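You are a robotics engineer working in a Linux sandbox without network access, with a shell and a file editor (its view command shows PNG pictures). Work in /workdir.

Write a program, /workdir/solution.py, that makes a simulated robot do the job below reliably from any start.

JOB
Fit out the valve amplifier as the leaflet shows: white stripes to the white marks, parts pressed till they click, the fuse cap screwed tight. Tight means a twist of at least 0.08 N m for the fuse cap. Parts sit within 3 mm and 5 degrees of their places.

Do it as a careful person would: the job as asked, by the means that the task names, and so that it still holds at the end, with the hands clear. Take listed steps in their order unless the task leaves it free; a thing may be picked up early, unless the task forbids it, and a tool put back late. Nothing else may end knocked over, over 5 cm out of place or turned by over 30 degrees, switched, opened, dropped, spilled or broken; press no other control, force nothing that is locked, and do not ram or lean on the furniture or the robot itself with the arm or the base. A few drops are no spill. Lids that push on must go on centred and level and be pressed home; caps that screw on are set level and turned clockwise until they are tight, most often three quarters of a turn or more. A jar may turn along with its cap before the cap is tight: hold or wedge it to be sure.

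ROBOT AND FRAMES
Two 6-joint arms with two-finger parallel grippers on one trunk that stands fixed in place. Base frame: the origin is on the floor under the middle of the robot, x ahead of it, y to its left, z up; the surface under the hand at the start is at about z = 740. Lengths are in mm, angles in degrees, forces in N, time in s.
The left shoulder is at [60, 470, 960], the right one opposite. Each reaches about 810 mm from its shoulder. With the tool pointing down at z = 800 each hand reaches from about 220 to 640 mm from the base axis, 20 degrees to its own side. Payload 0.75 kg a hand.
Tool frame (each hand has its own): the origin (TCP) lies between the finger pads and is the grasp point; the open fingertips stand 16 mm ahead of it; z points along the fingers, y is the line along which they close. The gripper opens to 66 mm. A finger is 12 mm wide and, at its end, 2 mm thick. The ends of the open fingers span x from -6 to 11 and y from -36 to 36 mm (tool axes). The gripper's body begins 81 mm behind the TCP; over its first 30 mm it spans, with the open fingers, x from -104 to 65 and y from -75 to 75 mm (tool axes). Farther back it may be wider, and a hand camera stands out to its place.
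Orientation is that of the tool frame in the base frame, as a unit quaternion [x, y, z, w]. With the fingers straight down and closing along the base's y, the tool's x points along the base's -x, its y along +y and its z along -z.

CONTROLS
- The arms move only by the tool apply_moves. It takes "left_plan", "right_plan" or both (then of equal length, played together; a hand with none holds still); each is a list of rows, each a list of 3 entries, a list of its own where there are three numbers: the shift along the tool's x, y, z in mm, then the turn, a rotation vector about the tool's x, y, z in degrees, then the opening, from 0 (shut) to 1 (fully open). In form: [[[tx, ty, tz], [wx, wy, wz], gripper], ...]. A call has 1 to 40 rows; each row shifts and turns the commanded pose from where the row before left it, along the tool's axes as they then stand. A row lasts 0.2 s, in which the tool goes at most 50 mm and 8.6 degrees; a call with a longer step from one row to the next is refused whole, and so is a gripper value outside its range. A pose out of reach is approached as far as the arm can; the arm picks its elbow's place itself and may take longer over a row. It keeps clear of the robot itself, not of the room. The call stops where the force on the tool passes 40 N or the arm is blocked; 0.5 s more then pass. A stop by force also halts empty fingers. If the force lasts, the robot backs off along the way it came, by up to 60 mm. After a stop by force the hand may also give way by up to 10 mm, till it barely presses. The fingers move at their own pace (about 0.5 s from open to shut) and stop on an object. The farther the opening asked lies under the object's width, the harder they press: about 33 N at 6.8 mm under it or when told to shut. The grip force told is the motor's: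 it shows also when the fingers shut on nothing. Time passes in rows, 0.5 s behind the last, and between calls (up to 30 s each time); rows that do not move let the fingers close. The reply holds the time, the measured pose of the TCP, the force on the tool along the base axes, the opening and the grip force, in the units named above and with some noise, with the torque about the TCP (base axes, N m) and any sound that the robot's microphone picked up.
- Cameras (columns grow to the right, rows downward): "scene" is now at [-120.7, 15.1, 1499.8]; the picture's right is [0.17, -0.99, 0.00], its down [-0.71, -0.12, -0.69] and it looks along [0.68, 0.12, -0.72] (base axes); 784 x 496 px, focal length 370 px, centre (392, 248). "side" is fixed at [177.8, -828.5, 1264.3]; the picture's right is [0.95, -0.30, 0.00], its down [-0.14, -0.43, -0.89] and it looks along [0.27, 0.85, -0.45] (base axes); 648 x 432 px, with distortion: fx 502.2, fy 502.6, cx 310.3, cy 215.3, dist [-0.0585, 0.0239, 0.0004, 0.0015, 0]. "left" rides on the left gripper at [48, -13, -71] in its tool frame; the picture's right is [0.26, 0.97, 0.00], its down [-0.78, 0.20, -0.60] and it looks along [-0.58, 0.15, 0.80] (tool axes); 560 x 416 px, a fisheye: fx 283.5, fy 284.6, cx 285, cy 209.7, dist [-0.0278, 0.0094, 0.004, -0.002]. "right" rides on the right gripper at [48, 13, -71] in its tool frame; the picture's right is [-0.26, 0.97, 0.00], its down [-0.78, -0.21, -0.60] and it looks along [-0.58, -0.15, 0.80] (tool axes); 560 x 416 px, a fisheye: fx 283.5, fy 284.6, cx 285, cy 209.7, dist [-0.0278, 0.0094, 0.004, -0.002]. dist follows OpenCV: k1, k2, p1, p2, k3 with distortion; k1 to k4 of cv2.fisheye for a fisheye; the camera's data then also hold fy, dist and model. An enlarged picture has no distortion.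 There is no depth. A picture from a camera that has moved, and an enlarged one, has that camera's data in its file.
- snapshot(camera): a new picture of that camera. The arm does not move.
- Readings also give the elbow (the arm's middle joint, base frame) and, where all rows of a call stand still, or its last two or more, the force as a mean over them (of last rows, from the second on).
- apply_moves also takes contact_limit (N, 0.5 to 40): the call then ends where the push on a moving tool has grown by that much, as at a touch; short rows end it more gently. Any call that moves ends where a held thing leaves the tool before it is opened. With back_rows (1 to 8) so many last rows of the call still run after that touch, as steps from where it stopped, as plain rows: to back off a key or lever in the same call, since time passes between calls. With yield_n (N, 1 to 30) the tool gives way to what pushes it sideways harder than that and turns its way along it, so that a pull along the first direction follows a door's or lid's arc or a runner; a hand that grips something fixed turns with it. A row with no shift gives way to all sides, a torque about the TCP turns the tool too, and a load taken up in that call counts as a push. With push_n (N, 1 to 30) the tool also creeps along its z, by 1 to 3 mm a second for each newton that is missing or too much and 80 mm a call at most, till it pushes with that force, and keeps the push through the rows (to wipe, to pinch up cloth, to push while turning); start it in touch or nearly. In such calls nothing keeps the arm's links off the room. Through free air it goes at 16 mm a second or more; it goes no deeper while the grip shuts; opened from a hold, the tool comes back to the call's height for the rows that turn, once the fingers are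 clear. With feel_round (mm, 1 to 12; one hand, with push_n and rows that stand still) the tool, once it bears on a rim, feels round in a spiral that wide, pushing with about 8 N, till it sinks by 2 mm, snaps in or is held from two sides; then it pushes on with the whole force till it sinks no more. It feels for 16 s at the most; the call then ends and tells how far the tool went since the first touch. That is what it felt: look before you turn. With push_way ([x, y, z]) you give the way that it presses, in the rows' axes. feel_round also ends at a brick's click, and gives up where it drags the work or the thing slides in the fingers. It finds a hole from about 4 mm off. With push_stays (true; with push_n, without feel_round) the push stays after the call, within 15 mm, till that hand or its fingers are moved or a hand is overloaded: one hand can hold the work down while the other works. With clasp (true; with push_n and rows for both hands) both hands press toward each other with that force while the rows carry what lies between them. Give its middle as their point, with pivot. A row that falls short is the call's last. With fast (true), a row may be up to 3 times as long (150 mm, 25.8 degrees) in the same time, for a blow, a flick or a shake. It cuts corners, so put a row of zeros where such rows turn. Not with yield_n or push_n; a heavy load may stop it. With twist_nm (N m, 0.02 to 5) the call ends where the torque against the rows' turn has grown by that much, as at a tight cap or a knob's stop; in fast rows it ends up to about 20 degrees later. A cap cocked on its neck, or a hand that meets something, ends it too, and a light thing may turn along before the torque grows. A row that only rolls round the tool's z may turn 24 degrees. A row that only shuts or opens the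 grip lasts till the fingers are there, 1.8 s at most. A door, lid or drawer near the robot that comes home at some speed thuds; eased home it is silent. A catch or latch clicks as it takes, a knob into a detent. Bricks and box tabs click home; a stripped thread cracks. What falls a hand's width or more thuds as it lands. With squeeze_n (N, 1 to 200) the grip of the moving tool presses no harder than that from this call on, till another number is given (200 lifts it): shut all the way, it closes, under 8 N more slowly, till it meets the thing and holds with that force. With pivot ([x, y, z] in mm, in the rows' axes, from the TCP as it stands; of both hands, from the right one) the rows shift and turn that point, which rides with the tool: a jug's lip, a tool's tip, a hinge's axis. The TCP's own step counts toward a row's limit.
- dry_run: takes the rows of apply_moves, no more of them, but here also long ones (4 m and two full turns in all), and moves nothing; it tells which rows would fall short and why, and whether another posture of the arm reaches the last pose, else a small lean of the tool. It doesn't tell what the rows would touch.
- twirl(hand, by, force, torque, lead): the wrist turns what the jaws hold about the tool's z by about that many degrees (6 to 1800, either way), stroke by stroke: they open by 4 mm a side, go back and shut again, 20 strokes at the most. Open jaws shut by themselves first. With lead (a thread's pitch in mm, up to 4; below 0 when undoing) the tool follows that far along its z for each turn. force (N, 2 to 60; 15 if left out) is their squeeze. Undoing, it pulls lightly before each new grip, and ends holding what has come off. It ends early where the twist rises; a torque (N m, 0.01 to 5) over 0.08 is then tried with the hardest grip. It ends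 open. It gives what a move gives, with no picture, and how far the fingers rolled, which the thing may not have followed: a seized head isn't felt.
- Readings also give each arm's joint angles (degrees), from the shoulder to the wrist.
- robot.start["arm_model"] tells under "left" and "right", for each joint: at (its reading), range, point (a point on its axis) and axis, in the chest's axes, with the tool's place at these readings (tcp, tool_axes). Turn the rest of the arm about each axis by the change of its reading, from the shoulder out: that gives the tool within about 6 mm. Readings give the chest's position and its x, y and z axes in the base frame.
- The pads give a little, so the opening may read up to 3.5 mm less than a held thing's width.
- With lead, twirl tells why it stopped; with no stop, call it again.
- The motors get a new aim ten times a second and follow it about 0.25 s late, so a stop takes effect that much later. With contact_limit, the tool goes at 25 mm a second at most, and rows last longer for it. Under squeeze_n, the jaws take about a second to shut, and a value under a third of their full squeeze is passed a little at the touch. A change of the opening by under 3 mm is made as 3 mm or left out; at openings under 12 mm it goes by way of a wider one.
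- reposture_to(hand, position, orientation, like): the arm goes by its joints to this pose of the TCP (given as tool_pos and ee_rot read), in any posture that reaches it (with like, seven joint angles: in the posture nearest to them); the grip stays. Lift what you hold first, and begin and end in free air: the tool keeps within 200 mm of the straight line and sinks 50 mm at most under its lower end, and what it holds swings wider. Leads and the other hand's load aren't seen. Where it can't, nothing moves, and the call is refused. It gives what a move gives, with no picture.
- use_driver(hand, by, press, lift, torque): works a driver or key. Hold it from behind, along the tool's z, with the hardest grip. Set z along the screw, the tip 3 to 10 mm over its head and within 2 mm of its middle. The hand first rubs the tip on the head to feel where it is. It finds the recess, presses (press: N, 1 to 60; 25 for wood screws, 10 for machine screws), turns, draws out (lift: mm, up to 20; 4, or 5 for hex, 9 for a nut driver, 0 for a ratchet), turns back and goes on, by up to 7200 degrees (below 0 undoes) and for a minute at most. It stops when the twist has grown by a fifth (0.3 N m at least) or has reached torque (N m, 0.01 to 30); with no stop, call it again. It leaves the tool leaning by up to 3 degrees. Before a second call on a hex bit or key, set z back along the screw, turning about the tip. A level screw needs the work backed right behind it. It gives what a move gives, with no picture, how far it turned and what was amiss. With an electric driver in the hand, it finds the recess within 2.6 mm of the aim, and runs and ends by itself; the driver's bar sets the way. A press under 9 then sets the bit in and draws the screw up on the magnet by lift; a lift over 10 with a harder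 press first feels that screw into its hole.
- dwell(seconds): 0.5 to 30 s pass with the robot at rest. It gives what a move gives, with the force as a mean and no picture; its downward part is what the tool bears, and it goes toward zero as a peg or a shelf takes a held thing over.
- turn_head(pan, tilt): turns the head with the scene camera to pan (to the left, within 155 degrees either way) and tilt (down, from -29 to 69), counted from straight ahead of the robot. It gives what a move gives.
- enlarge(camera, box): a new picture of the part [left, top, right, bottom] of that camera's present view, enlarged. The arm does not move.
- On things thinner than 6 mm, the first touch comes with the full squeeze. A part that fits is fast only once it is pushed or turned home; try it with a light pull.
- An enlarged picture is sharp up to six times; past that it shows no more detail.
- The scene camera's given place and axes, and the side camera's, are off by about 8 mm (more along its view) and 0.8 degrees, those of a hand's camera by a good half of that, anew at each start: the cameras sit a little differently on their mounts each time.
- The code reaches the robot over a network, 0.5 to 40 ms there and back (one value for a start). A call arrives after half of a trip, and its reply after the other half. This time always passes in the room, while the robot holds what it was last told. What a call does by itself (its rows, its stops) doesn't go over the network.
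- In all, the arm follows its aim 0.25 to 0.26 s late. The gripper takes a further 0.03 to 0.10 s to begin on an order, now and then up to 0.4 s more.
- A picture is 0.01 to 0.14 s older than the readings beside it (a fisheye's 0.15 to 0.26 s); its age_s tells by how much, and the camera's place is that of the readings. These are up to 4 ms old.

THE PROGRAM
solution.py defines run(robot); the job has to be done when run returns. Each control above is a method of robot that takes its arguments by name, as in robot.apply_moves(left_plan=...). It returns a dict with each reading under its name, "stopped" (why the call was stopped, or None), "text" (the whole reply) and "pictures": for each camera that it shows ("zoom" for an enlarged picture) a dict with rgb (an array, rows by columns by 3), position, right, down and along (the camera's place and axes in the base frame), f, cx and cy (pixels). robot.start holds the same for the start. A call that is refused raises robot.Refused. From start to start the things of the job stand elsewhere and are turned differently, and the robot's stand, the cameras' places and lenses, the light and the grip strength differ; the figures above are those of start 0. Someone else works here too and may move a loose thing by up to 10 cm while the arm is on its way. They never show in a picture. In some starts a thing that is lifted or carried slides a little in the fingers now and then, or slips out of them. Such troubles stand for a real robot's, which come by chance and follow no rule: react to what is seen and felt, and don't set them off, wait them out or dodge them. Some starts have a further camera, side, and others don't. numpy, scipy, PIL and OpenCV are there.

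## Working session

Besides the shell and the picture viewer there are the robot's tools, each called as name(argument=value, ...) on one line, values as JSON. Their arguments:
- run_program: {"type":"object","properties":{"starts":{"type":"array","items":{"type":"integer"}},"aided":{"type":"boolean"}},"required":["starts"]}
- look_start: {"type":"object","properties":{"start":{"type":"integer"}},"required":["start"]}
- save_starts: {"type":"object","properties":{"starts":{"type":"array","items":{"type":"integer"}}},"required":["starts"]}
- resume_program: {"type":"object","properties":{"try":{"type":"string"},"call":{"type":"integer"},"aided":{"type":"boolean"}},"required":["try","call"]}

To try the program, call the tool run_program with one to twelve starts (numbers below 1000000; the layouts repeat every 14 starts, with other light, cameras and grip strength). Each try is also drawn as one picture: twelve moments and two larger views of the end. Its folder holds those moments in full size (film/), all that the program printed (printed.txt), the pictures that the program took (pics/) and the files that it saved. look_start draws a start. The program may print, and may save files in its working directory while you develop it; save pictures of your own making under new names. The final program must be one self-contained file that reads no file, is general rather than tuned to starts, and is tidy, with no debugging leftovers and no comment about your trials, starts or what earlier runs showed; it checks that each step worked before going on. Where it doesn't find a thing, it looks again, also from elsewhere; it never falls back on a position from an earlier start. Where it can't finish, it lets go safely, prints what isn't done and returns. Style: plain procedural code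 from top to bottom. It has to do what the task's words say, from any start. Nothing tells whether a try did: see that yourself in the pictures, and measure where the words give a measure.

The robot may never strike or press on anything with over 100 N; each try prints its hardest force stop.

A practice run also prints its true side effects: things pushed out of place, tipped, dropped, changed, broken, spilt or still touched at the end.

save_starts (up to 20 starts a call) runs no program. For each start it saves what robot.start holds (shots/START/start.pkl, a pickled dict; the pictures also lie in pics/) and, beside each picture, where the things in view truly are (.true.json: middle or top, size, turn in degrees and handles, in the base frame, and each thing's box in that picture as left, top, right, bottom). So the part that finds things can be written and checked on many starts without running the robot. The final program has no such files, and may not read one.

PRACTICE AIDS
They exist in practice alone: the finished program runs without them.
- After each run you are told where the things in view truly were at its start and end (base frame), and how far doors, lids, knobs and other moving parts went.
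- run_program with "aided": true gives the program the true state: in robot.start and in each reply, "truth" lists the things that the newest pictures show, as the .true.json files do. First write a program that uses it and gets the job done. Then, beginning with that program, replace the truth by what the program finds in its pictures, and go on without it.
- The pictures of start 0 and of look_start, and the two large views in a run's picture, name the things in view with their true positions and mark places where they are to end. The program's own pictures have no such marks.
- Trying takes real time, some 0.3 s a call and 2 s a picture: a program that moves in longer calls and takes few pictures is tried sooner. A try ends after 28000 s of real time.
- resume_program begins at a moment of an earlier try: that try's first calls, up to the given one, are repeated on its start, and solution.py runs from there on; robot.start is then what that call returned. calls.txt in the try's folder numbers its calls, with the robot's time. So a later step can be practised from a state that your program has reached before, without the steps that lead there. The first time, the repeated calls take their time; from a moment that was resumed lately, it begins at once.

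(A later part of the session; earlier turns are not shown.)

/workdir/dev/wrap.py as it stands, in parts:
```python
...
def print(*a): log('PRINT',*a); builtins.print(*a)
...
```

resume_program(try="024_start34", call=152, aided=true)

```text
start 34: the program ran to its end; ended at 805 s after 276 calls; force stops 1, the hardest at 40 N; side effects: none; picture: runs/030_start34/film.png
truly, at the start (base frame, mm): amplifier chassis middle [550.0, 60.0, 789.0], turned -90.0 degrees; fuse middle [567.0, -171.0, 764.0], turned -89.0 degrees; transformer cover middle [572.0, -292.0, 776.0], turned -137.0 degrees; large valve middle [528.0, 446.0, 767.0], turned 42.0 degrees; large valve middle [685.0, 267.0, 768.0], turned -179.0 degrees; brown-based valve middle [675.0, 366.0, 762.0], turned 143.0 degrees; small valve middle [557.0, 252.0, 762.0], turned -140.0 degrees; small valve middle [624.0, 416.0, 758.0], turned 175.0 degrees; valve screen middle [452.0, 365.0, 766.0], turned 39.0 degrees; valve screen middle [353.0, 465.0, 758.0], turned 80.0 degrees; capacitor middle [691.0, -312.0, 763.0], turned 147.0 degrees; capacitor middle [677.0, -208.0, 763.0], turned 73.0 degrees; grey knob middle [334.0, -69.0, 749.0], turned 38.0 degrees; black knob middle [376.0, -345.0, 749.0], turned -81.0 degrees; grey knob middle [457.0, -345.0, 757.0], turned 164.0 degrees; fuse cap middle [616.0, -165.0, 760.0], turned 57.0 degrees
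truly, at the end (base frame, mm): amplifier chassis middle [338.0, 54.0, 789.0], turned -90.0 degrees; fuse middle [400.0, -64.0, 804.0], turned -179.0 degrees; transformer cover middle [389.0, 159.0, 816.0], turned 90.0 degrees; large valve middle [528.0, 446.0, 767.0], turned 42.0 degrees; large valve middle [685.0, 267.0, 768.0], turned -179.0 degrees; brown-based valve middle [675.0, 366.0, 762.0], turned 143.0 degrees; small valve middle [557.0, 252.0, 762.0], turned -140.0 degrees; small valve middle [320.0, 159.0, 824.0], turned -90.0 degrees; valve screen middle [452.0, 365.0, 766.0], turned 39.0 degrees; valve screen middle [353.0, 465.0, 758.0], turned 80.0 degrees; capacitor middle [400.0, -18.0, 819.0], turned -29.0 degrees; capacitor middle [401.0, 29.0, 818.0], turned 41.0 degrees; grey knob middle [335.0, -124.0, 749.0], turned 57.0 degrees; black knob middle [376.0, -345.0, 749.0], turned -81.0 degrees; grey knob middle [457.0, -345.0, 757.0], turned 164.0 degrees; fuse cap middle [401.0, -64.0, 813.0], turned -32.0 degrees
Trouble: the fuse is not where it was.
Trouble: the fuse is not to be seen.
```

```bash
cd /workdir; cat runs/030_start34/out.txt | sed 's/  */ /g' | cut -c1-170 | head -120
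```

```text
 290.2 #152 ======== JOB 1 fuse
 290.2 #152 CHECKPOINT job 1
 290.2 #152 make_room [] cpu 0.1
 300.1 #155 fit v43 right <genexpr> score 0.24 sup 15 moved [-4.5 -3.3 -0.5 -0.1 -0.1 0. ]
 300.1 #155 TROUBLE the fuse is not where it was in ['fit_part', 'fit_part', 'take_short', 'pick_up', 'look_closely']
 300.1 #155 PRINT Trouble: the fuse is not where it was.
 305.5 #159 fit v44 scene check_chassis score 0.88 sup 575 moved [-0. -0. 0. -0. -0. 0.]
 305.5 #159 check_chassis [] (np.float64(0.1), array([342.4, 55.4, 788. , 0. , 0. , -89.9])) cpu 0.5
 305.5 #165 survey 11s 13 of 14 capacit/l83(711,-284) capacit/l78(653,-199) fuse ca/s83(619,-163) black k/s78(379,-344) brown-b/l41(704,391) large v/l55(692,226) large v/
 305.5 #165 ======== JOB 1 fuse
 305.5 #165 CHECKPOINT job 1
 322.0 #167 survey 0s 0 of 1 
 324.4 #169 survey 0s 0 of 1 
 327.2 #171 survey 0s 0 of 1 
 329.5 #173 survey 0s 0 of 1 
 336.9 #175 survey 0s 0 of 1 
 343.0 #177 survey 0s 0 of 1 
 349.9 #180 survey 0s 0 of 1 
 352.3 #182 survey 0s 0 of 1 
 355.0 #184 survey 0s 0 of 1 
 357.4 #186 survey 0s 0 of 1 
 357.4 #186 TROUBLE the fuse is not to be seen in ['fit_part', 'fit_part', 'take_short', 'loose', 'search']
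 357.4 #186 PRINT Trouble: the fuse is not to be seen.
 360.9 #190 fit v61 scene check_chassis score 0.88 sup 575 moved [ 0. 0. 0. 0. 0. -0.]
 360.9 #190 check_chassis [] (np.float64(0.0), array([342.4, 55.4, 788. , 0. , 0. , -89.9])) cpu 0.4
 360.9 #196 survey 11s 14 of 14 capacit/l83(711,-284) capacit/l80(653,-199) fuse ca/s83(619,-163) black k/s77(379,-344) brown-b/l40(704,391) large v/l54(693,226) large v/
 360.9 #196 ======== JOB 1 fuse
 360.9 #196 CHECKPOINT job 1
 360.9 #196 make_room [] cpu 0.1
 380.4 #198 fit v68 right <genexpr> score 0.46 sup 15 moved [ 0.9 0.8 -0.1 -0.4 -0.2 -0. ]
 385.6 #202 close_on ['right', np.float64(6.0)] (True, 4.9) cpu 0.0
 387.6 #203 pick_up [] ('fuse', 'right', 'z31 t-0 turn-90', 'cost 1.0', True, array([ 572.4, -169.9, 747.9]), 'q', array([ 30.8, 62.1, 33.9, -0.6, 84.1, -149.2])) cpu 0.5
 387.6 #203 CHECKPOINT taken
 391.3 #204 line_up ['right'] ('z30 t0 turn-90', 'q', array([ 50. , 43.1, 62.1, 0.1, 75.1, -39.9])) cpu 0.1
 391.3 #205 fit v69 right chassis_fit score 0.77 sup 144 moved [ 0.6 0.2 -0.9 0.2 -0.2 0. ]
 391.3 #207 fit v71 scene chassis_fit score 0.88 sup 418 moved [-0. 0. -0. 0. 0. 0.]
 391.3 #207 fit v70 right load_seen score 0.60 sup 34 moved [-0.6 -0.2 -0.4 0. 4.2 -0. ]
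 391.3 #207 LOAD views 2 foot [-1.8 -0.4 33.9] lean [4.5 0.4] change [-0.6 -0.2 -0.4 0. 4.2 -0. ]
 398.6 #213 bear_down ['right', 16.5, 0] (array([ 0.2, -0.1, 16.5, -0.1, -0. , -0.1]), 'F', array([1.6, 1.1, 3.2]), 'w', 4.9) cpu 0.0
 398.6 #213 sinks_past ['right', 20] True cpu 0.0
 398.6 #214 fit v72 right chassis_fit score 0.81 sup 151 moved [ 0.3 0.4 -1. 0.1 -0.2 -0. ]
 398.6 #216 fit v74 scene chassis_fit score 0.88 sup 409 moved [-0. 0. -0. 0.1 -0. 0. ]
 398.6 #216 fit v73 right load_seen score 0.76 sup 23 moved [ 0.8 0.1 -1. -0.2 -7.8 -0. ]
 398.6 #216 LOAD views 2 foot [ 1.2 -0.2 15.7] lean [-7.8 0.2] change [ 0.8 0.1 -1. -0.2 -7.8 -0. ]
 401.2 #218 fit v75 right chassis_fit score 0.79 sup 150 moved [ 0.5 0.3 -1. 0.1 -0.1 0.1]
 401.2 #220 fit v77 scene chassis_fit score 0.88 sup 418 moved [-0. 0. -0. 0.1 0. 0. ]
 401.2 #220 fit v76 right load_seen score 0.58 sup 32 moved [-0. 0.1 -0.4 0. -0.9 0. ]
 401.2 #220 LOAD views 2 foot [-1.8 1.4 34.5] lean [-0.6 -0.4] change [-0. 0.1 -0.4 0. -0.9 0. ]
 407.6 #225 bear_down ['right', 16.5, 0] (array([ 0.3, -0. , 16.8, 0.1, 0.1, 0.1]), 'F', array([1.4, 1.8, 2.9]), 'w', 4.9) cpu 0.0
 407.6 #225 sinks_past ['right', 20] True cpu 0.0
 407.6 #226 fit v78 right chassis_fit score 0.80 sup 147 moved [ 0.5 0.5 -1.2 0.1 -0.2 0.1]
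 407.6 #228 fit v80 scene chassis_fit score 0.87 sup 409 moved [-0. 0. -0.1 0.1 -0. 0. ]
 407.6 #228 fit v79 right load_seen score 0.78 sup 23 moved [ 0.9 0. -0.5 -0.2 -6.8 -0. ]
 407.6 #228 LOAD views 2 foot [ 1.2 -0.1 16.2] lean [-6.6 0.1] change [ 0.9 0. -0.5 -0.2 -6.8 -0. ]
 411.1 #229 bear_down ['right', -2] (array([ 0.2, -0.1, -0.6, -0.2, -0. , -0.1]), 'F', array([2.4, 1.2, 7.2]), 'w', 4.9) cpu 0.0
 412.0 #230 bear_down ['right', np.float64(-0.7)] (array([ 0.3, -0. , -0.6, 0.1, -0.3, -0.1]), 'F', array([10.9, 11.6, -3. ]), 'w', 4.9) cpu 0.0
 412.0 #230 press_home ['right'] cpu 0.0
 415.3 #233 TRUE END fuse foot [0. 0. 0.] yaw -89.00 tilt 0
 415.3 #234 fit v81 right seat_error score 0.79 sup 22 moved [-0. 1.1 -1.4 -0.2 -0. 0. ]
 415.3 #234 seat_error ['right'] -1.45 cpu 0.1
 415.3 #234 ======== JOB 2 fuse cap
 415.3 #234 CHECKPOINT job 2
 415.3 #234 make_room [] cpu 0.1
 418.2 #236 fit v82 right <genexpr> score 0.53 sup 27 moved [1.1 0.2 0.1 0. 0. 0. ]
 422.6 #239 close_on ['right', np.float64(26.0)] (True, 24.7) cpu 0.0
 424.4 #240 pick_up [] ('fuse cap', 'right', 'z15 t-24 turn150', 'cost 7.3', False, array([ 621. , -163.5, 748. ]), 'q', array([ 24.4, 57.5, 49.9, 17.2, 54.5, -43.8])) cp
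 433.1 #245 set_down ['right'] [ 590. -223.2 748. ] cpu 0.7
 433.1 #245 make_room [] cpu 0.1
 435.1 #247 fit v83 right <genexpr> score 0.45 sup 22 moved [-0.5 0. 1.8 0. 0. 0. ]
 441.6 #252 close_on ['right', np.float64(26.0)] (True, 24.7) cpu 0.0
 443.4 #253 pick_up [] ('fuse cap', 'right', 'z15 t-6 turn150', 'cost 0.4', True, array([ 589.6, -222.9, 749.8]), 'q', array([24.8, 54.4, 52.3, 0.5, 67.6, -5.4])) cpu 0.5
 443.4 #253 CHECKPOINT taken
 446.1 #254 line_up ['right'] ('z16 t-6 turn150', 'q', array([51.7, 41.5, 65. , -6.6, 72.6, 83.5])) cpu 0.1
 446.1 #255 fit v84 right chassis_fit score 0.82 sup 129 moved [ 0.3 0.8 -0.4 0.2 0.1 -0.1]
 446.1 #257 fit v86 scene chassis_fit score 0.88 sup 415 moved [-0. -0. -0.1 0.1 0. 0. ]
 446.1 #257 fit v85 right load_seen score 0.66 sup 46 moved [ 0.9 1.3 -1.5 -1.4 0.9 -0. ]
 446.1 #257 LOAD views 2 foot [-0.3 0.6 35.6] lean [0.8 1.6] change [ 0.9 1.3 -1.5 -1.4 0.9 -0. ]
 453.4 #263 bear_down ['right', 16.5, 0] (array([-0.9, 0.5, 16.9, 0.1, 0.2, -0.1]), 'F', array([0.9, 1.1, 3.2]), 'w', 24.7) cpu 0.0
 453.4 #263 sinks_past ['right', 20] True cpu 0.0
 453.4 #264 fit v87 right chassis_fit score 0.81 sup 122 moved [ 0.3 0.7 -0.5 0.3 0.2 0. ]
 453.4 #266 fit v89 scene chassis_fit score 0.87 sup 393 moved [-0. -0. -0.1 0.1 0. 0. ]
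 453.4 #266 fit v88 right load_seen score 0.66 sup 45 moved [-0.1 0.1 0. 0.1 0.1 0. ]
 453.4 #266 LOAD views 2 foot [-0.9 0.5 17. ] lean [ 0.3 -0.1] change [-0.1 0.1 0. 0.1 0.1 0. ]
 456.2 #267 bear_down ['right', 4] (array([-0.7, 1.9, 7.3, 0.1, 0.3, -0.1]), 'F', array([-2. , -1.7, 6.2]), 'w', 24.7) cpu 0.0
 457.5 #268 bear_down ['right', np.float64(2.3), 4] (array([-0.7, 2. , 7.2, 0.2, 0.3, -0. ]), 'F', array([ 0.6, 0. , 13.9]), 'w', 24.7) cpu 0.0
 458.5 #269 bear_down ['right', np.float64(7.1)] (array([ 0.8, -0.6, 7.6, -0. , -0.4, -0.1]), 'F', array([ 3.3, 3.4, -4.7]), 'w', 24.7) cpu 0.0
 458.5 #269 press_home ['right'] cpu 0.0
 461.8 #272 TRUE END fuse cap foot [0. 1. 5.5] yaw 56.00 tilt 0
 461.8 #273 fit v90 right seat_error score 0.63 sup 31 moved [0.3 0.1 1. 0.5 0.9 0. ]
 461.8 #273 seat_error ['right'] 0.98 cpu 0.1
 461.8 #273 CHECKPOINT tighten
 469.4 #275 fit v91 right chassis_fit score 0.80 sup 140 moved [ 0.4 0.6 -0.6 0.1 -0.1 -0. ]
 484.3 #279 stroke False [(24.3, np.float64(147.0), [-0.15, 0.13, 0.02])]
 505.4 #284 stroke False [(24.3, np.float64(147.0), [0.19, -0.14, 0.03])]
 530.0 #288 stroke False [(25.1, np.float64(147.0), [0.15, -0.05, 0.1])]
 541.9 #293 TEXT apply_moves stopped in row 30 (right hand): the torque grew by the amount asked; the commanded pose is now the measured one stopped in row 30 (right hand
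 552.4 #294 stroke True [(24.3, np.float64(69.0), [0.17, -0.1, -0.02])]
 562.4 #300 TEXT apply_moves stopped in row 3 (right hand): the torque grew by the amount asked; the commanded pose is now the measured one stopped in row 3 (right hand):
 564.2 #301 stroke True [(24.3, np.float64(-140.0), [0.14, -0.11, -0.05])]
 566.6 #303 tighten [] [0.17, -0.25, 0.03, 0.01, 0.0, 0.02] cpu 0.7
 566.6 #304 TRUE TIGHT fuse cap foot [0. 1. 0.5] yaw 58.00 tilt 0
 566.6 #304 ======== JOB 3 capacitor
 566.6 #304 CHECKPOINT job 3
 566.6 #304 make_room [] cpu 0.5
 570.3 #306 fit v92 right <genexpr> score 0.84 sup 89 moved [-1.6 1. -0.8 0.5 -0.5 0. ]
 570.3 #306 fit v92 right <genexpr> score 0.52 sup 58 moved [ 1.1 0.6 0.5 -0.3 1.2 -0. ]
 576.1 #310 close_on ['right', np.float64(30.0)] (True, 28.5) cpu 0.0
 578.0 #311 pick_up [] ('capacitor', 'right', 'z19 t120 turn-84', 'cost 1.1', False, array([ 653.5, -198.4, 763.1]), 'q', array([ 29. , 59.8, 47.4, -23. , 50.1, -121.3]))
 578.0 #312 fit v93 right load_seen score 0.80 sup 65 moved [ 0.2 0.1 0.4 0.1 -0.4 0. ]
 578.0 #312 plan_handover ['right'] ('z47 t-6 turn-0', 'cost 1.5', array([ 317.2, 26.9, 1095.4])) cpu 54.1
 615.5 #315 fit v94 left hand_over score 0.78 sup 34 moved [-2.2 -0.4 0.5 0.1 0.7 -0. ]
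 621.7 #319 close_on ['left', np.float64(30.0)] (True, 28.5) cpu 0.0
 630.9 #322 CHECKPOINT taken
 636.5 #323 line_up ['left'] ('z47 t-6 turn-0', 'q', array([ 50.5, 51.7, 44.1, 4.8, 88.2, -129.9])) cpu 0.1
 636.5 #324 fit v95 left chassis_fit score 0.80 sup 170 moved [ 0.5 -0. 0.6 -0.5 -0.2 0. ]
 636.5 #326 fit v97 scene chassis_fit score 0.89 sup 423 moved [-0. -0.1 0.2 0. 0. 0. ]
 636.5 #326 fit v96 left load_seen score 0.81 sup 115 moved [ 0.1 0.3 -0.6 -0.1 -0.2 0. ]
 636.5 #326 LOAD views 2 foot [ 0.5 -0.3 26.4] lean [ 0.1 -0.3] change [ 0.1 0.3 -0.6 -0.1 -0.2 0. ]
 643.8 #332 bear_down ['left', 8.5, 0] (array([-0.2, 0.6, 8.8, 0. , -0. , 0. ]), 'F', array([-9.7, 10.6, 1.9]), 'w', 28.5) cpu 0.0
 643.8 #332 sinks_past ['left', 12] True cpu 0.0
```

```bash
cd /workdir; python dev/sv.py 030:34:43,68,70,71,73,74,76,77 w=400 c=4
```

```text
(no output)
```

View /workdir/view/a.png

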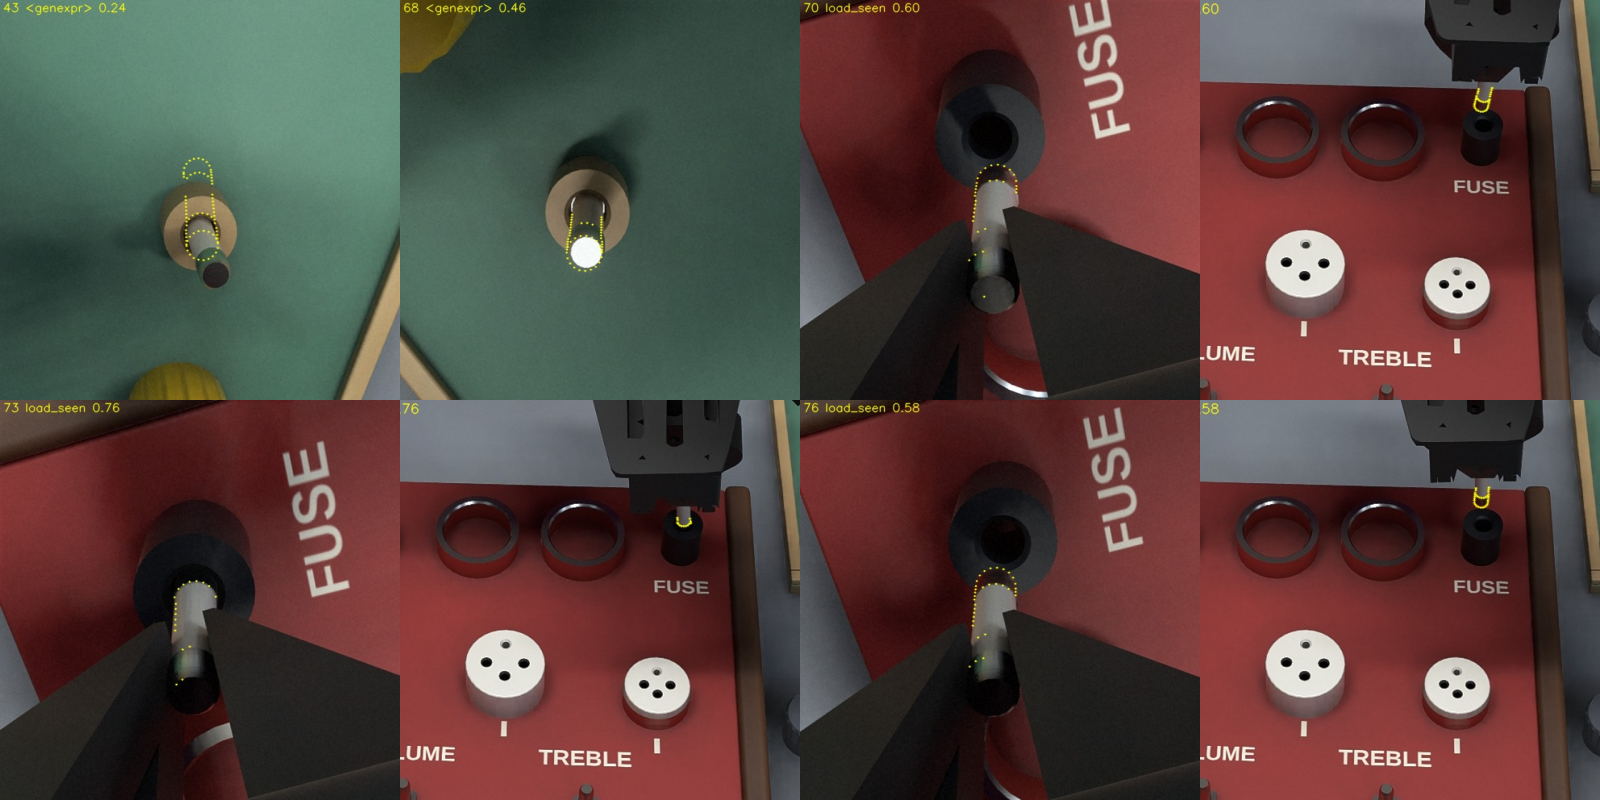

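```bash
cd /workdir; cat runs/030_start34/out.txt | sed 's/  */ /g' | cut -c1-200 | tail -n +121 | grep -v 'chassis_fit\|CHECKP\|make_room\|close_on' | sed 's/np.float64//g; s/array//g; s/cpu 0\..//'
```

```text
 643.8 #335 fit v99 left load_seen score 0.90 sup 98 moved [ 0. -0.3 0.1 -0.6 -0.1 0. ]
 643.8 #335 LOAD views 2 foot [-0.1 0. 8.9] lean [-0.1 0.7] change [ 0. -0.3 0.1 -0.6 -0.1 0. ]
 646.5 #336 bear_down ['left', -2] (([ 0.1, 1.3, 4.6, 0.1, -0.1, 0.2]), 'F', ([ 2.9, -1.4, 11.6]), 'w', 28.5) 
 647.8 #337 bear_down ['left', (-0.4), 5] (([-0.1, 1.3, 4. , 0.2, -0. , 0.1]), 'F', ([-1.1, 1. , 12.9]), 'w', 28.5) 
 647.8 #338 TEXT apply_moves None heard: snap
 649.2 #338 bear_down ['left', (-1.0), 10] (([-0.3, 1.3, 0.1, 0.3, 0. , 0. ]), 'F', ([ 6. , -7.5, 17.9]), 'w', 28.5) 
 650.1 #339 bear_down ['left', (-0.0)] (([-0.2, 1. , 0.2, 0.2, 0.1, 0. ]), 'F', ([-2.1, 3. , 3.2]), 'w', 28.5) 
 650.1 #339 press_home ['left'] heard: snap 
 653.0 #342 TRUE END capacitor foot [0. 1. 0.] yaw 131.00 tilt 1
 653.0 #342 ======== JOB 4 capacitor
 663.8 #345 fit v101 right <genexpr> score 0.87 sup 90 moved [ 0.8 1.9 -0.4 4.7 -4.1 0.3]
 663.8 #345 fit v101 right <genexpr> score 0.56 sup 52 moved [ 3.8 -3.8 -10.1 -4.8 -4.2 -0.4]
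 670.7 #349 pick_up [] ('capacitor', 'right', 'z20 t-80 turn108', 'cost 3.1', False, ([ 712.9, -285.3, 763.5]), 'q', ([ 16.5, 63.9, 35.8, -7.7, 61.1, 140.3])) cpu 1.0
 670.7 #350 fit v102 right load_seen score 0.71 sup 55 moved [ 0. -0.2 0.1 -0.5 0.4 0. ]
 670.7 #350 plan_handover ['right'] ('z47 t-6 turn-75', 'cost 1.9', ([ 324.8, 31.2, 1089.5])) cpu 9.5
 690.9 #353 fit v103 left hand_over score 0.69 sup 41 moved [ 0.9 -0.4 0.4 0.3 -0.5 -0. ]
 707.2 #361 line_up ['left'] ('z47 t-6 turn-75', 'q', ([ 54.2, 55.5, 36.7, 2.1, 82.3, -20.8])) 
 707.2 #364 fit v105 left load_seen score 0.79 sup 109 moved [-0.9 -0.6 0.7 -0.5 0.2 0. ]
 707.2 #364 LOAD views 2 foot [ 0.7 0.3 28.2] lean [-0. -0.7] change [-0.9 -0.6 0.7 -0.5 0.2 0. ]
 714.4 #370 bear_down ['left', 8.5, 0] (([ 0.1, -0.4, 7.9, -0.1, 0.1, 0.1]), 'F', ([ 5.4, -7.1, 5.5]), 'w', 28.5) 
 714.4 #370 sinks_past ['left', 12] True 
 714.4 #373 fit v108 left load_seen score 0.85 sup 90 moved [-0.2 0. 0. -0. 0.3 0. ]
 714.4 #373 LOAD views 2 foot [0.2 0.1 8. ] lean [-0.4 -0.1] change [-0.2 0. 0. -0. 0.3 0. ]
 716.9 #374 bear_down ['left', -2] (([-2.1, -1.2, 3.8, -0.4, 0.7, 0.1]), 'F', ([ 7.5, -8.9, 11.9]), 'w', 28.5) 
 718.2 #375 bear_down ['left', (-1.2), 5] (([-2. , -1.1, 3.5, -0.6, 0.4, -0.1]), 'F', ([ 7.3, -10. , 14.1]), 'w', 28.5) 
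 718.2 #376 TEXT apply_moves None heard: snap
 719.5 #376 bear_down ['left', (-1.5), 10] (([-0.9, -0.7, -0.3, -0.3, 0. , -0.1]), 'F', ([ 6.2, -10. , 15.9]), 'w', 28.5) 
 720.4 #377 bear_down ['left', (-0.4)] (([ 0.5, 0.1, -0.4, -0.1, -0.1, -0.1]), 'F', ([ 1.4, -2.4, -1.5]), 'w', 28.5) 
 720.4 #377 press_home ['left'] heard: snap 
 722.9 #380 TRUE END capacitor foot [-1. 0. 1.] yaw 61.00 tilt 1
 722.9 #380 ======== JOB 5 small valve
 728.2 #382 fit v110 left <genexpr> score 0.72 sup 56 moved [ 2.9 -1.8 2. -4.8 -0.7 -0.1]
 728.2 #382 fit v110 left <genexpr> score 0.52 sup 42 moved [-5.5 2.6 0.9 4.8 7.3 0.1]
 736.5 #387 pick_up [] ('small valve', 'left', 'z18 t-90 turn90', 'cost 2.3', False, ([631.4, 439.2, 754.8]), 'q', ([ 5.5, 56. , 49.4, -0.8, 74.4, -91.9])) cpu 1.9
 736.5 #388 fit v111 left load_seen score 0.65 sup 39 moved [-2.4 -0.3 0. -1.1 0.1 0. ]
 736.5 #388 stripe_turn [] (8.5, 0, [(0.0, 0), (0.0, 0)]) 
 741.0 #390 fit v112 scene show score 0.78 sup 42 moved [-0.4 1.8 -0.5 -0. 0.2 -0. ]
 741.0 #390 stripe_turn [] (99.5, 0, [(0.0, 0), (0.0, 0), (0.0, 0)]) 
 741.0 #390 stripe_turn [] (99.5, 0, [(0.0, 0), (0.0, 0), (0.0, 0)]) 
 746.2 #392 fit v113 scene show score 0.71 sup 47 moved [-2. 0.2 -0.1 -0.3 0.9 -0. ]
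 746.2 #392 stripe_turn [] (-175.9, 1, [(0.0, 0), (0.0, 0), (0.0, 0), (0.23, -176)]) 
 746.2 #392 find_stripe ['left', 1] True 
 746.2 #392 plan_handover ['left'] ('z45 t-30 turn-120', 'cost 5.1', ([ 328. , -49.7, 1015.2])) 
 757.4 #395 fit v114 right hand_over score 0.57 sup 30 moved [ 0.2 1.1 -0.5 0.8 0.5 0. ]
 767.4 #400 stripe_turn [] (0.0, 0, [(0.0, 0)]) 
 772.8 #402 fit v115 scene show score 0.80 sup 55 moved [ 0.6 1. 0.4 -0.6 -0.5 -0. ]
 772.8 #402 stripe_turn [] (6.2, 1, [(0.0, 0), (1.37, 6)]) 
 775.6 #404 fit v116 scene show score 0.74 sup 49 moved [-0.8 1.7 0.2 -0.2 -0.2 -0. ]
 775.6 #404 stripe_turn [] (6.0, 2, [(0.0, 0), (1.37, 6), (0.67, 5)]) 
 775.6 #404 find_stripe ['right', 2] True 
 778.9 #405 line_up ['right'] ('z45 t-30 turn-126', 'q', ([69.7, 57.9, 34.9, -9. , 58.5, 18. ])) 
 778.9 #408 fit v118 right load_seen score 0.54 sup 48 moved [-0.2 0.3 -0.5 -0.4 -0.7 -0. ]
 778.9 #408 LOAD views 2 foot [-1.5 -2.1 27.4] lean [-0.6 0.5] change [-0.2 0.3 -0.5 -0.4 -0.7 -0. ]
 786.4 #414 bear_down ['right', 6.5, 0] (([-0.2, 0.1, 6.4, 0.1, 0.2, 0. ]), 'F', ([1.6, 4. , 2.8]), 'w', 18.6) 
 786.4 #414 sinks_past ['right', 10] True 
 786.4 #417 fit v121 right load_seen score 0.56 sup 47 moved [ 0.4 -0.5 0.6 0.8 1.1 -0. ]
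 786.4 #417 LOAD views 2 foot [ 0.2 -0.1 7.1] lean [ 1.4 -1. ] change [ 0.4 -0.5 0.6 0.8 1.1 -0. ]
 788.8 #418 bear_down ['right', -2] (([-0.6, 0.6, 1.1, 0.2, 0.2, -0.1]), 'F', ([1.5, 2.7, 8.6]), 'w', 18.6) 
 790.1 #419 bear_down ['right', (-3.9), 5] (([-0.3, 0.7, 0.7, -0.3, 0.4, -0.4]), 'F', ([ 2.3, 10.1, 15.5]), 'w', 18.6) 
 791.5 #420 bear_down ['right', -4, 10] (([ 0.2, 0.6, 0.6, -0.6, 0.5, -0.4]), 'F', ([ 4.6, 10.2, 19.7]), 'w', 18.6) 
 791.5 #421 TEXT apply_moves None heard: snap
 792.8 #421 bear_down ['right', -4, 15] (([ 1.2, -0.1, -0.1, -1.3, 0.4, -0.9]), 'F', ([ 7.5, 16.1, 25.4]), 'w', 18.6) 
 793.9 #422 bear_down ['right', (-0.2)] (([-0.7, 0.2, 0.1, -0.3, 0.3, -0.7]), 'F', ([ -7.4, -19.8, 1.8]), 'w', 18.6) 
 793.9 #422 press_home ['right'] heard: snap 
 797.0 #425 TRUE END small valve foot [0. 0. 0.3] yaw 0.00 tilt 0
 804.5 #428 END cpu 115.89
```

```bash
cd /workdir; ls runs/024_start28/*.jpg; python - <<'E'
import cv2,glob,numpy as np
a=cv2.imread(sorted(glob.glob('runs/024_start28/survey*.jpg'))[0]); print(a.shape); cv2.imwrite('view/a.png',a)
E
```

```text
runs/024_start28/survey0044.jpg
runs/024_start28/survey0082.jpg
runs/024_start28/survey0101.jpg
runs/024_start28/survey0368.jpg
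runs/024_start28/survey0381.jpg
runs/024_start28/survey0398.jpg
runs/024_start28/survey0405.jpg
runs/024_start28/survey0532.jpg
runs/024_start28/survey0563.jpg
runs/024_start28/survey0575.jpg
runs/024_start28/survey0584.jpg
runs/024_start28/survey0593.jpg
runs/024_start28/survey0602.jpg
runs/024_start28/survey0611.jpg
runs/024_start28/survey0620.jpg
(853, 1520, 3)
```

View /workdir/view/a.png

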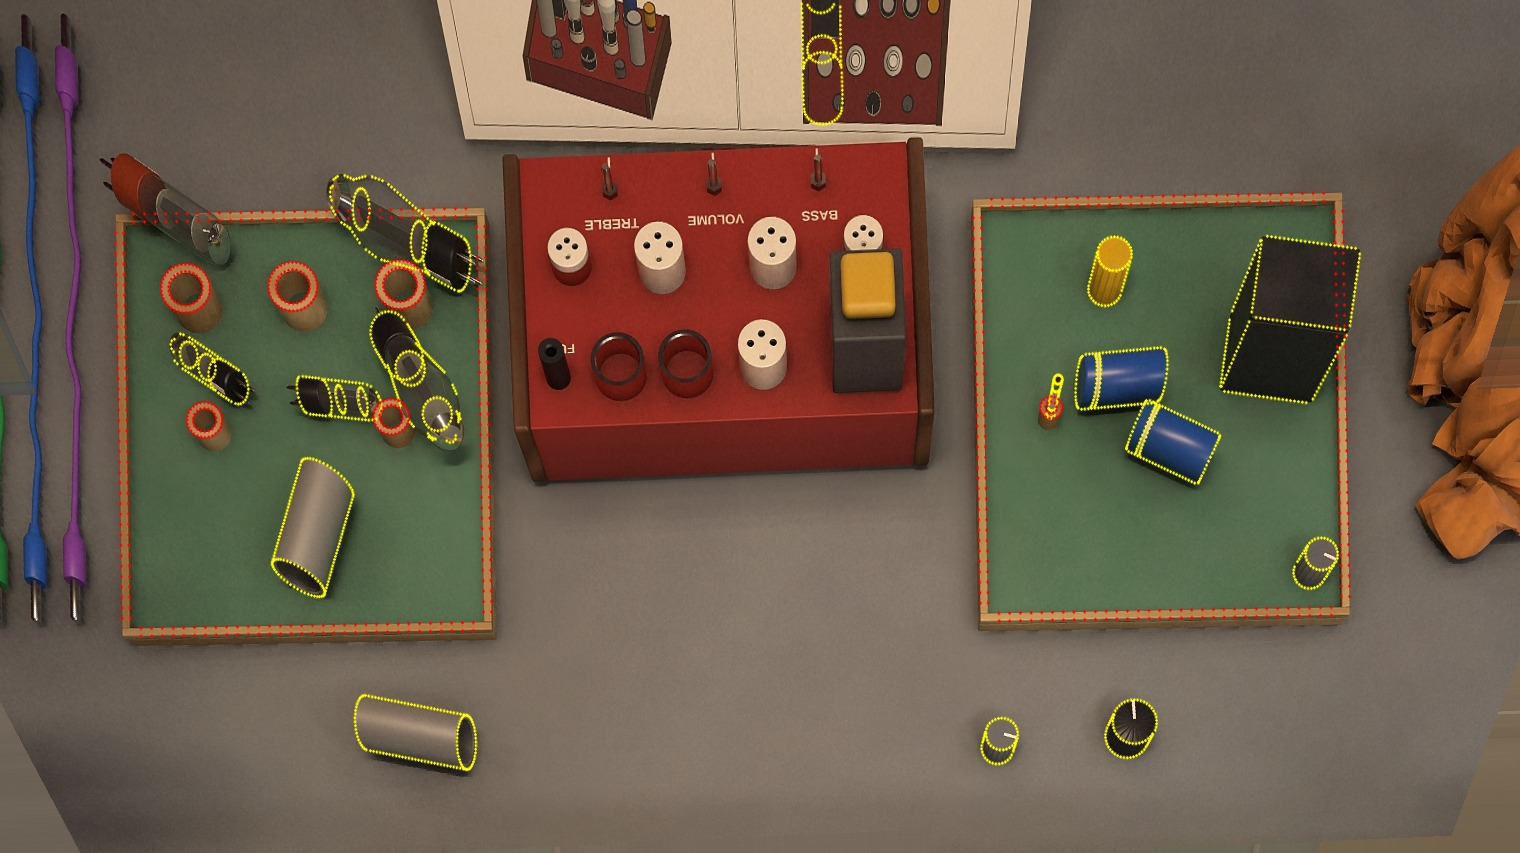

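```bash
cd /workdir; ls runs | tr '\n' ' '; ls /tmp/*.pkl; du -sh runs; df -h /workdir | tail -1; cat dev/e5.py dev/y2.py | head -60
```

```text
002_start0 003_start0 004_start12 005_start6 006_start9 007_start0 007_start12 007_start8 008_start0 008_start8 009_start8 010_start12 011_start12 012_start14 012_start15 012_start16 012_start17 012_start18 012_start19 012_start20 013_start21 013_start22 013_start23 013_start24 013_start25 013_start26 013_start27 014_start0 014_start10 014_start5 014_start6 015_start11 015_start13 015_start6 015_start7 016_start11 016_start13 016_start6 016_start7 017_start13 018_start13 019_start1 020_start13 020_start2 020_start8 020_start9 021_start13 022_start13 023_start13 024_start28 024_start30 024_start31 024_start34 024_start37 024_start38 025_start30 026_start30 027_start30 028_start30 029_start30 030_start34 /tmp/ba1.pkl
/tmp/c1.pkl
/tmp/near.pkl
/tmp/sv14.pkl
/tmp/sv15.pkl
/tmp/sv16.pkl
/tmp/sv17.pkl
/tmp/sv18.pkl
/tmp/sv19.pkl
/tmp/sv20.pkl
/tmp/sv21.pkl
/tmp/sv22.pkl
/tmp/sv23.pkl
/tmp/sv24.pkl
/tmp/sv25.pkl
/tmp/sv26.pkl
/tmp/sv27.pkl
/tmp/x.pkl
3.1G	runs
/dev/vda        252G  4.7G   77G   6% /
def run(robot):
    init(robot)
    rng=np.random.default_rng(1)
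    t0=time.time()
    for h in HANDS: go(h,tool(h,[300,-SIDE[h]*420,1050]),say=False)
    robot.turn_head(pan=3,tilt=48); snap('scene',[290,170,494,300])
    for h in HANDS:
        n=0
        while n<14:
            target=np.array([rng.uniform(500,600),50-SIDE[h]*rng.uniform(0,80),785])
            T=tool(h,target,rng.uniform(0,60),rng.uniform(-160,160),None,rng.uniform(-30,30))
            T=T@shift(10,0,-rng.uniform(120,220))
            qs=[q for q in postures(h,T,8) if abs(q[3])<100 and q[4]>15]
            if not qs or T[2,3]<890 or T[0,3]>600: continue
            go(h,T,joint=True,hold=3,say=False); snap(h,[100,10,460,370]); n+=1
        go(h,tool(h,[300,-SIDE[h]*420,1050]),joint=True,say=False)
    print('real',time.time()-t0, S.r['time'])
    save()
def attempt(job):
    log('======== JOB',job.kind.name,job.seat[:3,3])
    try:
        hand=take(job); checkpoint('taken'); seat=line_up(hand,job); insert(hand,job,seat)
        if job.kind is CAP:
            r=note(state.robot.twirl(hand=hand,by=540,force=20,torque=0.12,lead=2)); reset_aim(hand); arms[hand].opening=arms[hand].width
        let_go(hand); world.fitted.append(Record(kind=job.kind,pose=job.seat)); map_room(); park(hand)
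        chassis_view('scene',world.chassis)
    except Trouble as t:
        for h in HANDS:
            if arms[h].load: raise
        for h in HANDS: withdraw(h)
        survey(JOBS[JOBS.index(job)+1:])
@session
def run(robot):
    begin(robot); calibrate(); log('chassis',d6(world.chassis))
    survey(JOBS); checkpoint('surveyed'); goal=chassis_goal(); clear_the_way(goal)
    slide_chassis(goal); survey(JOBS)
    for job in JOBS[:6]:
        checkpoint('job %d'%JOBS.index(job)); attempt(job)
```

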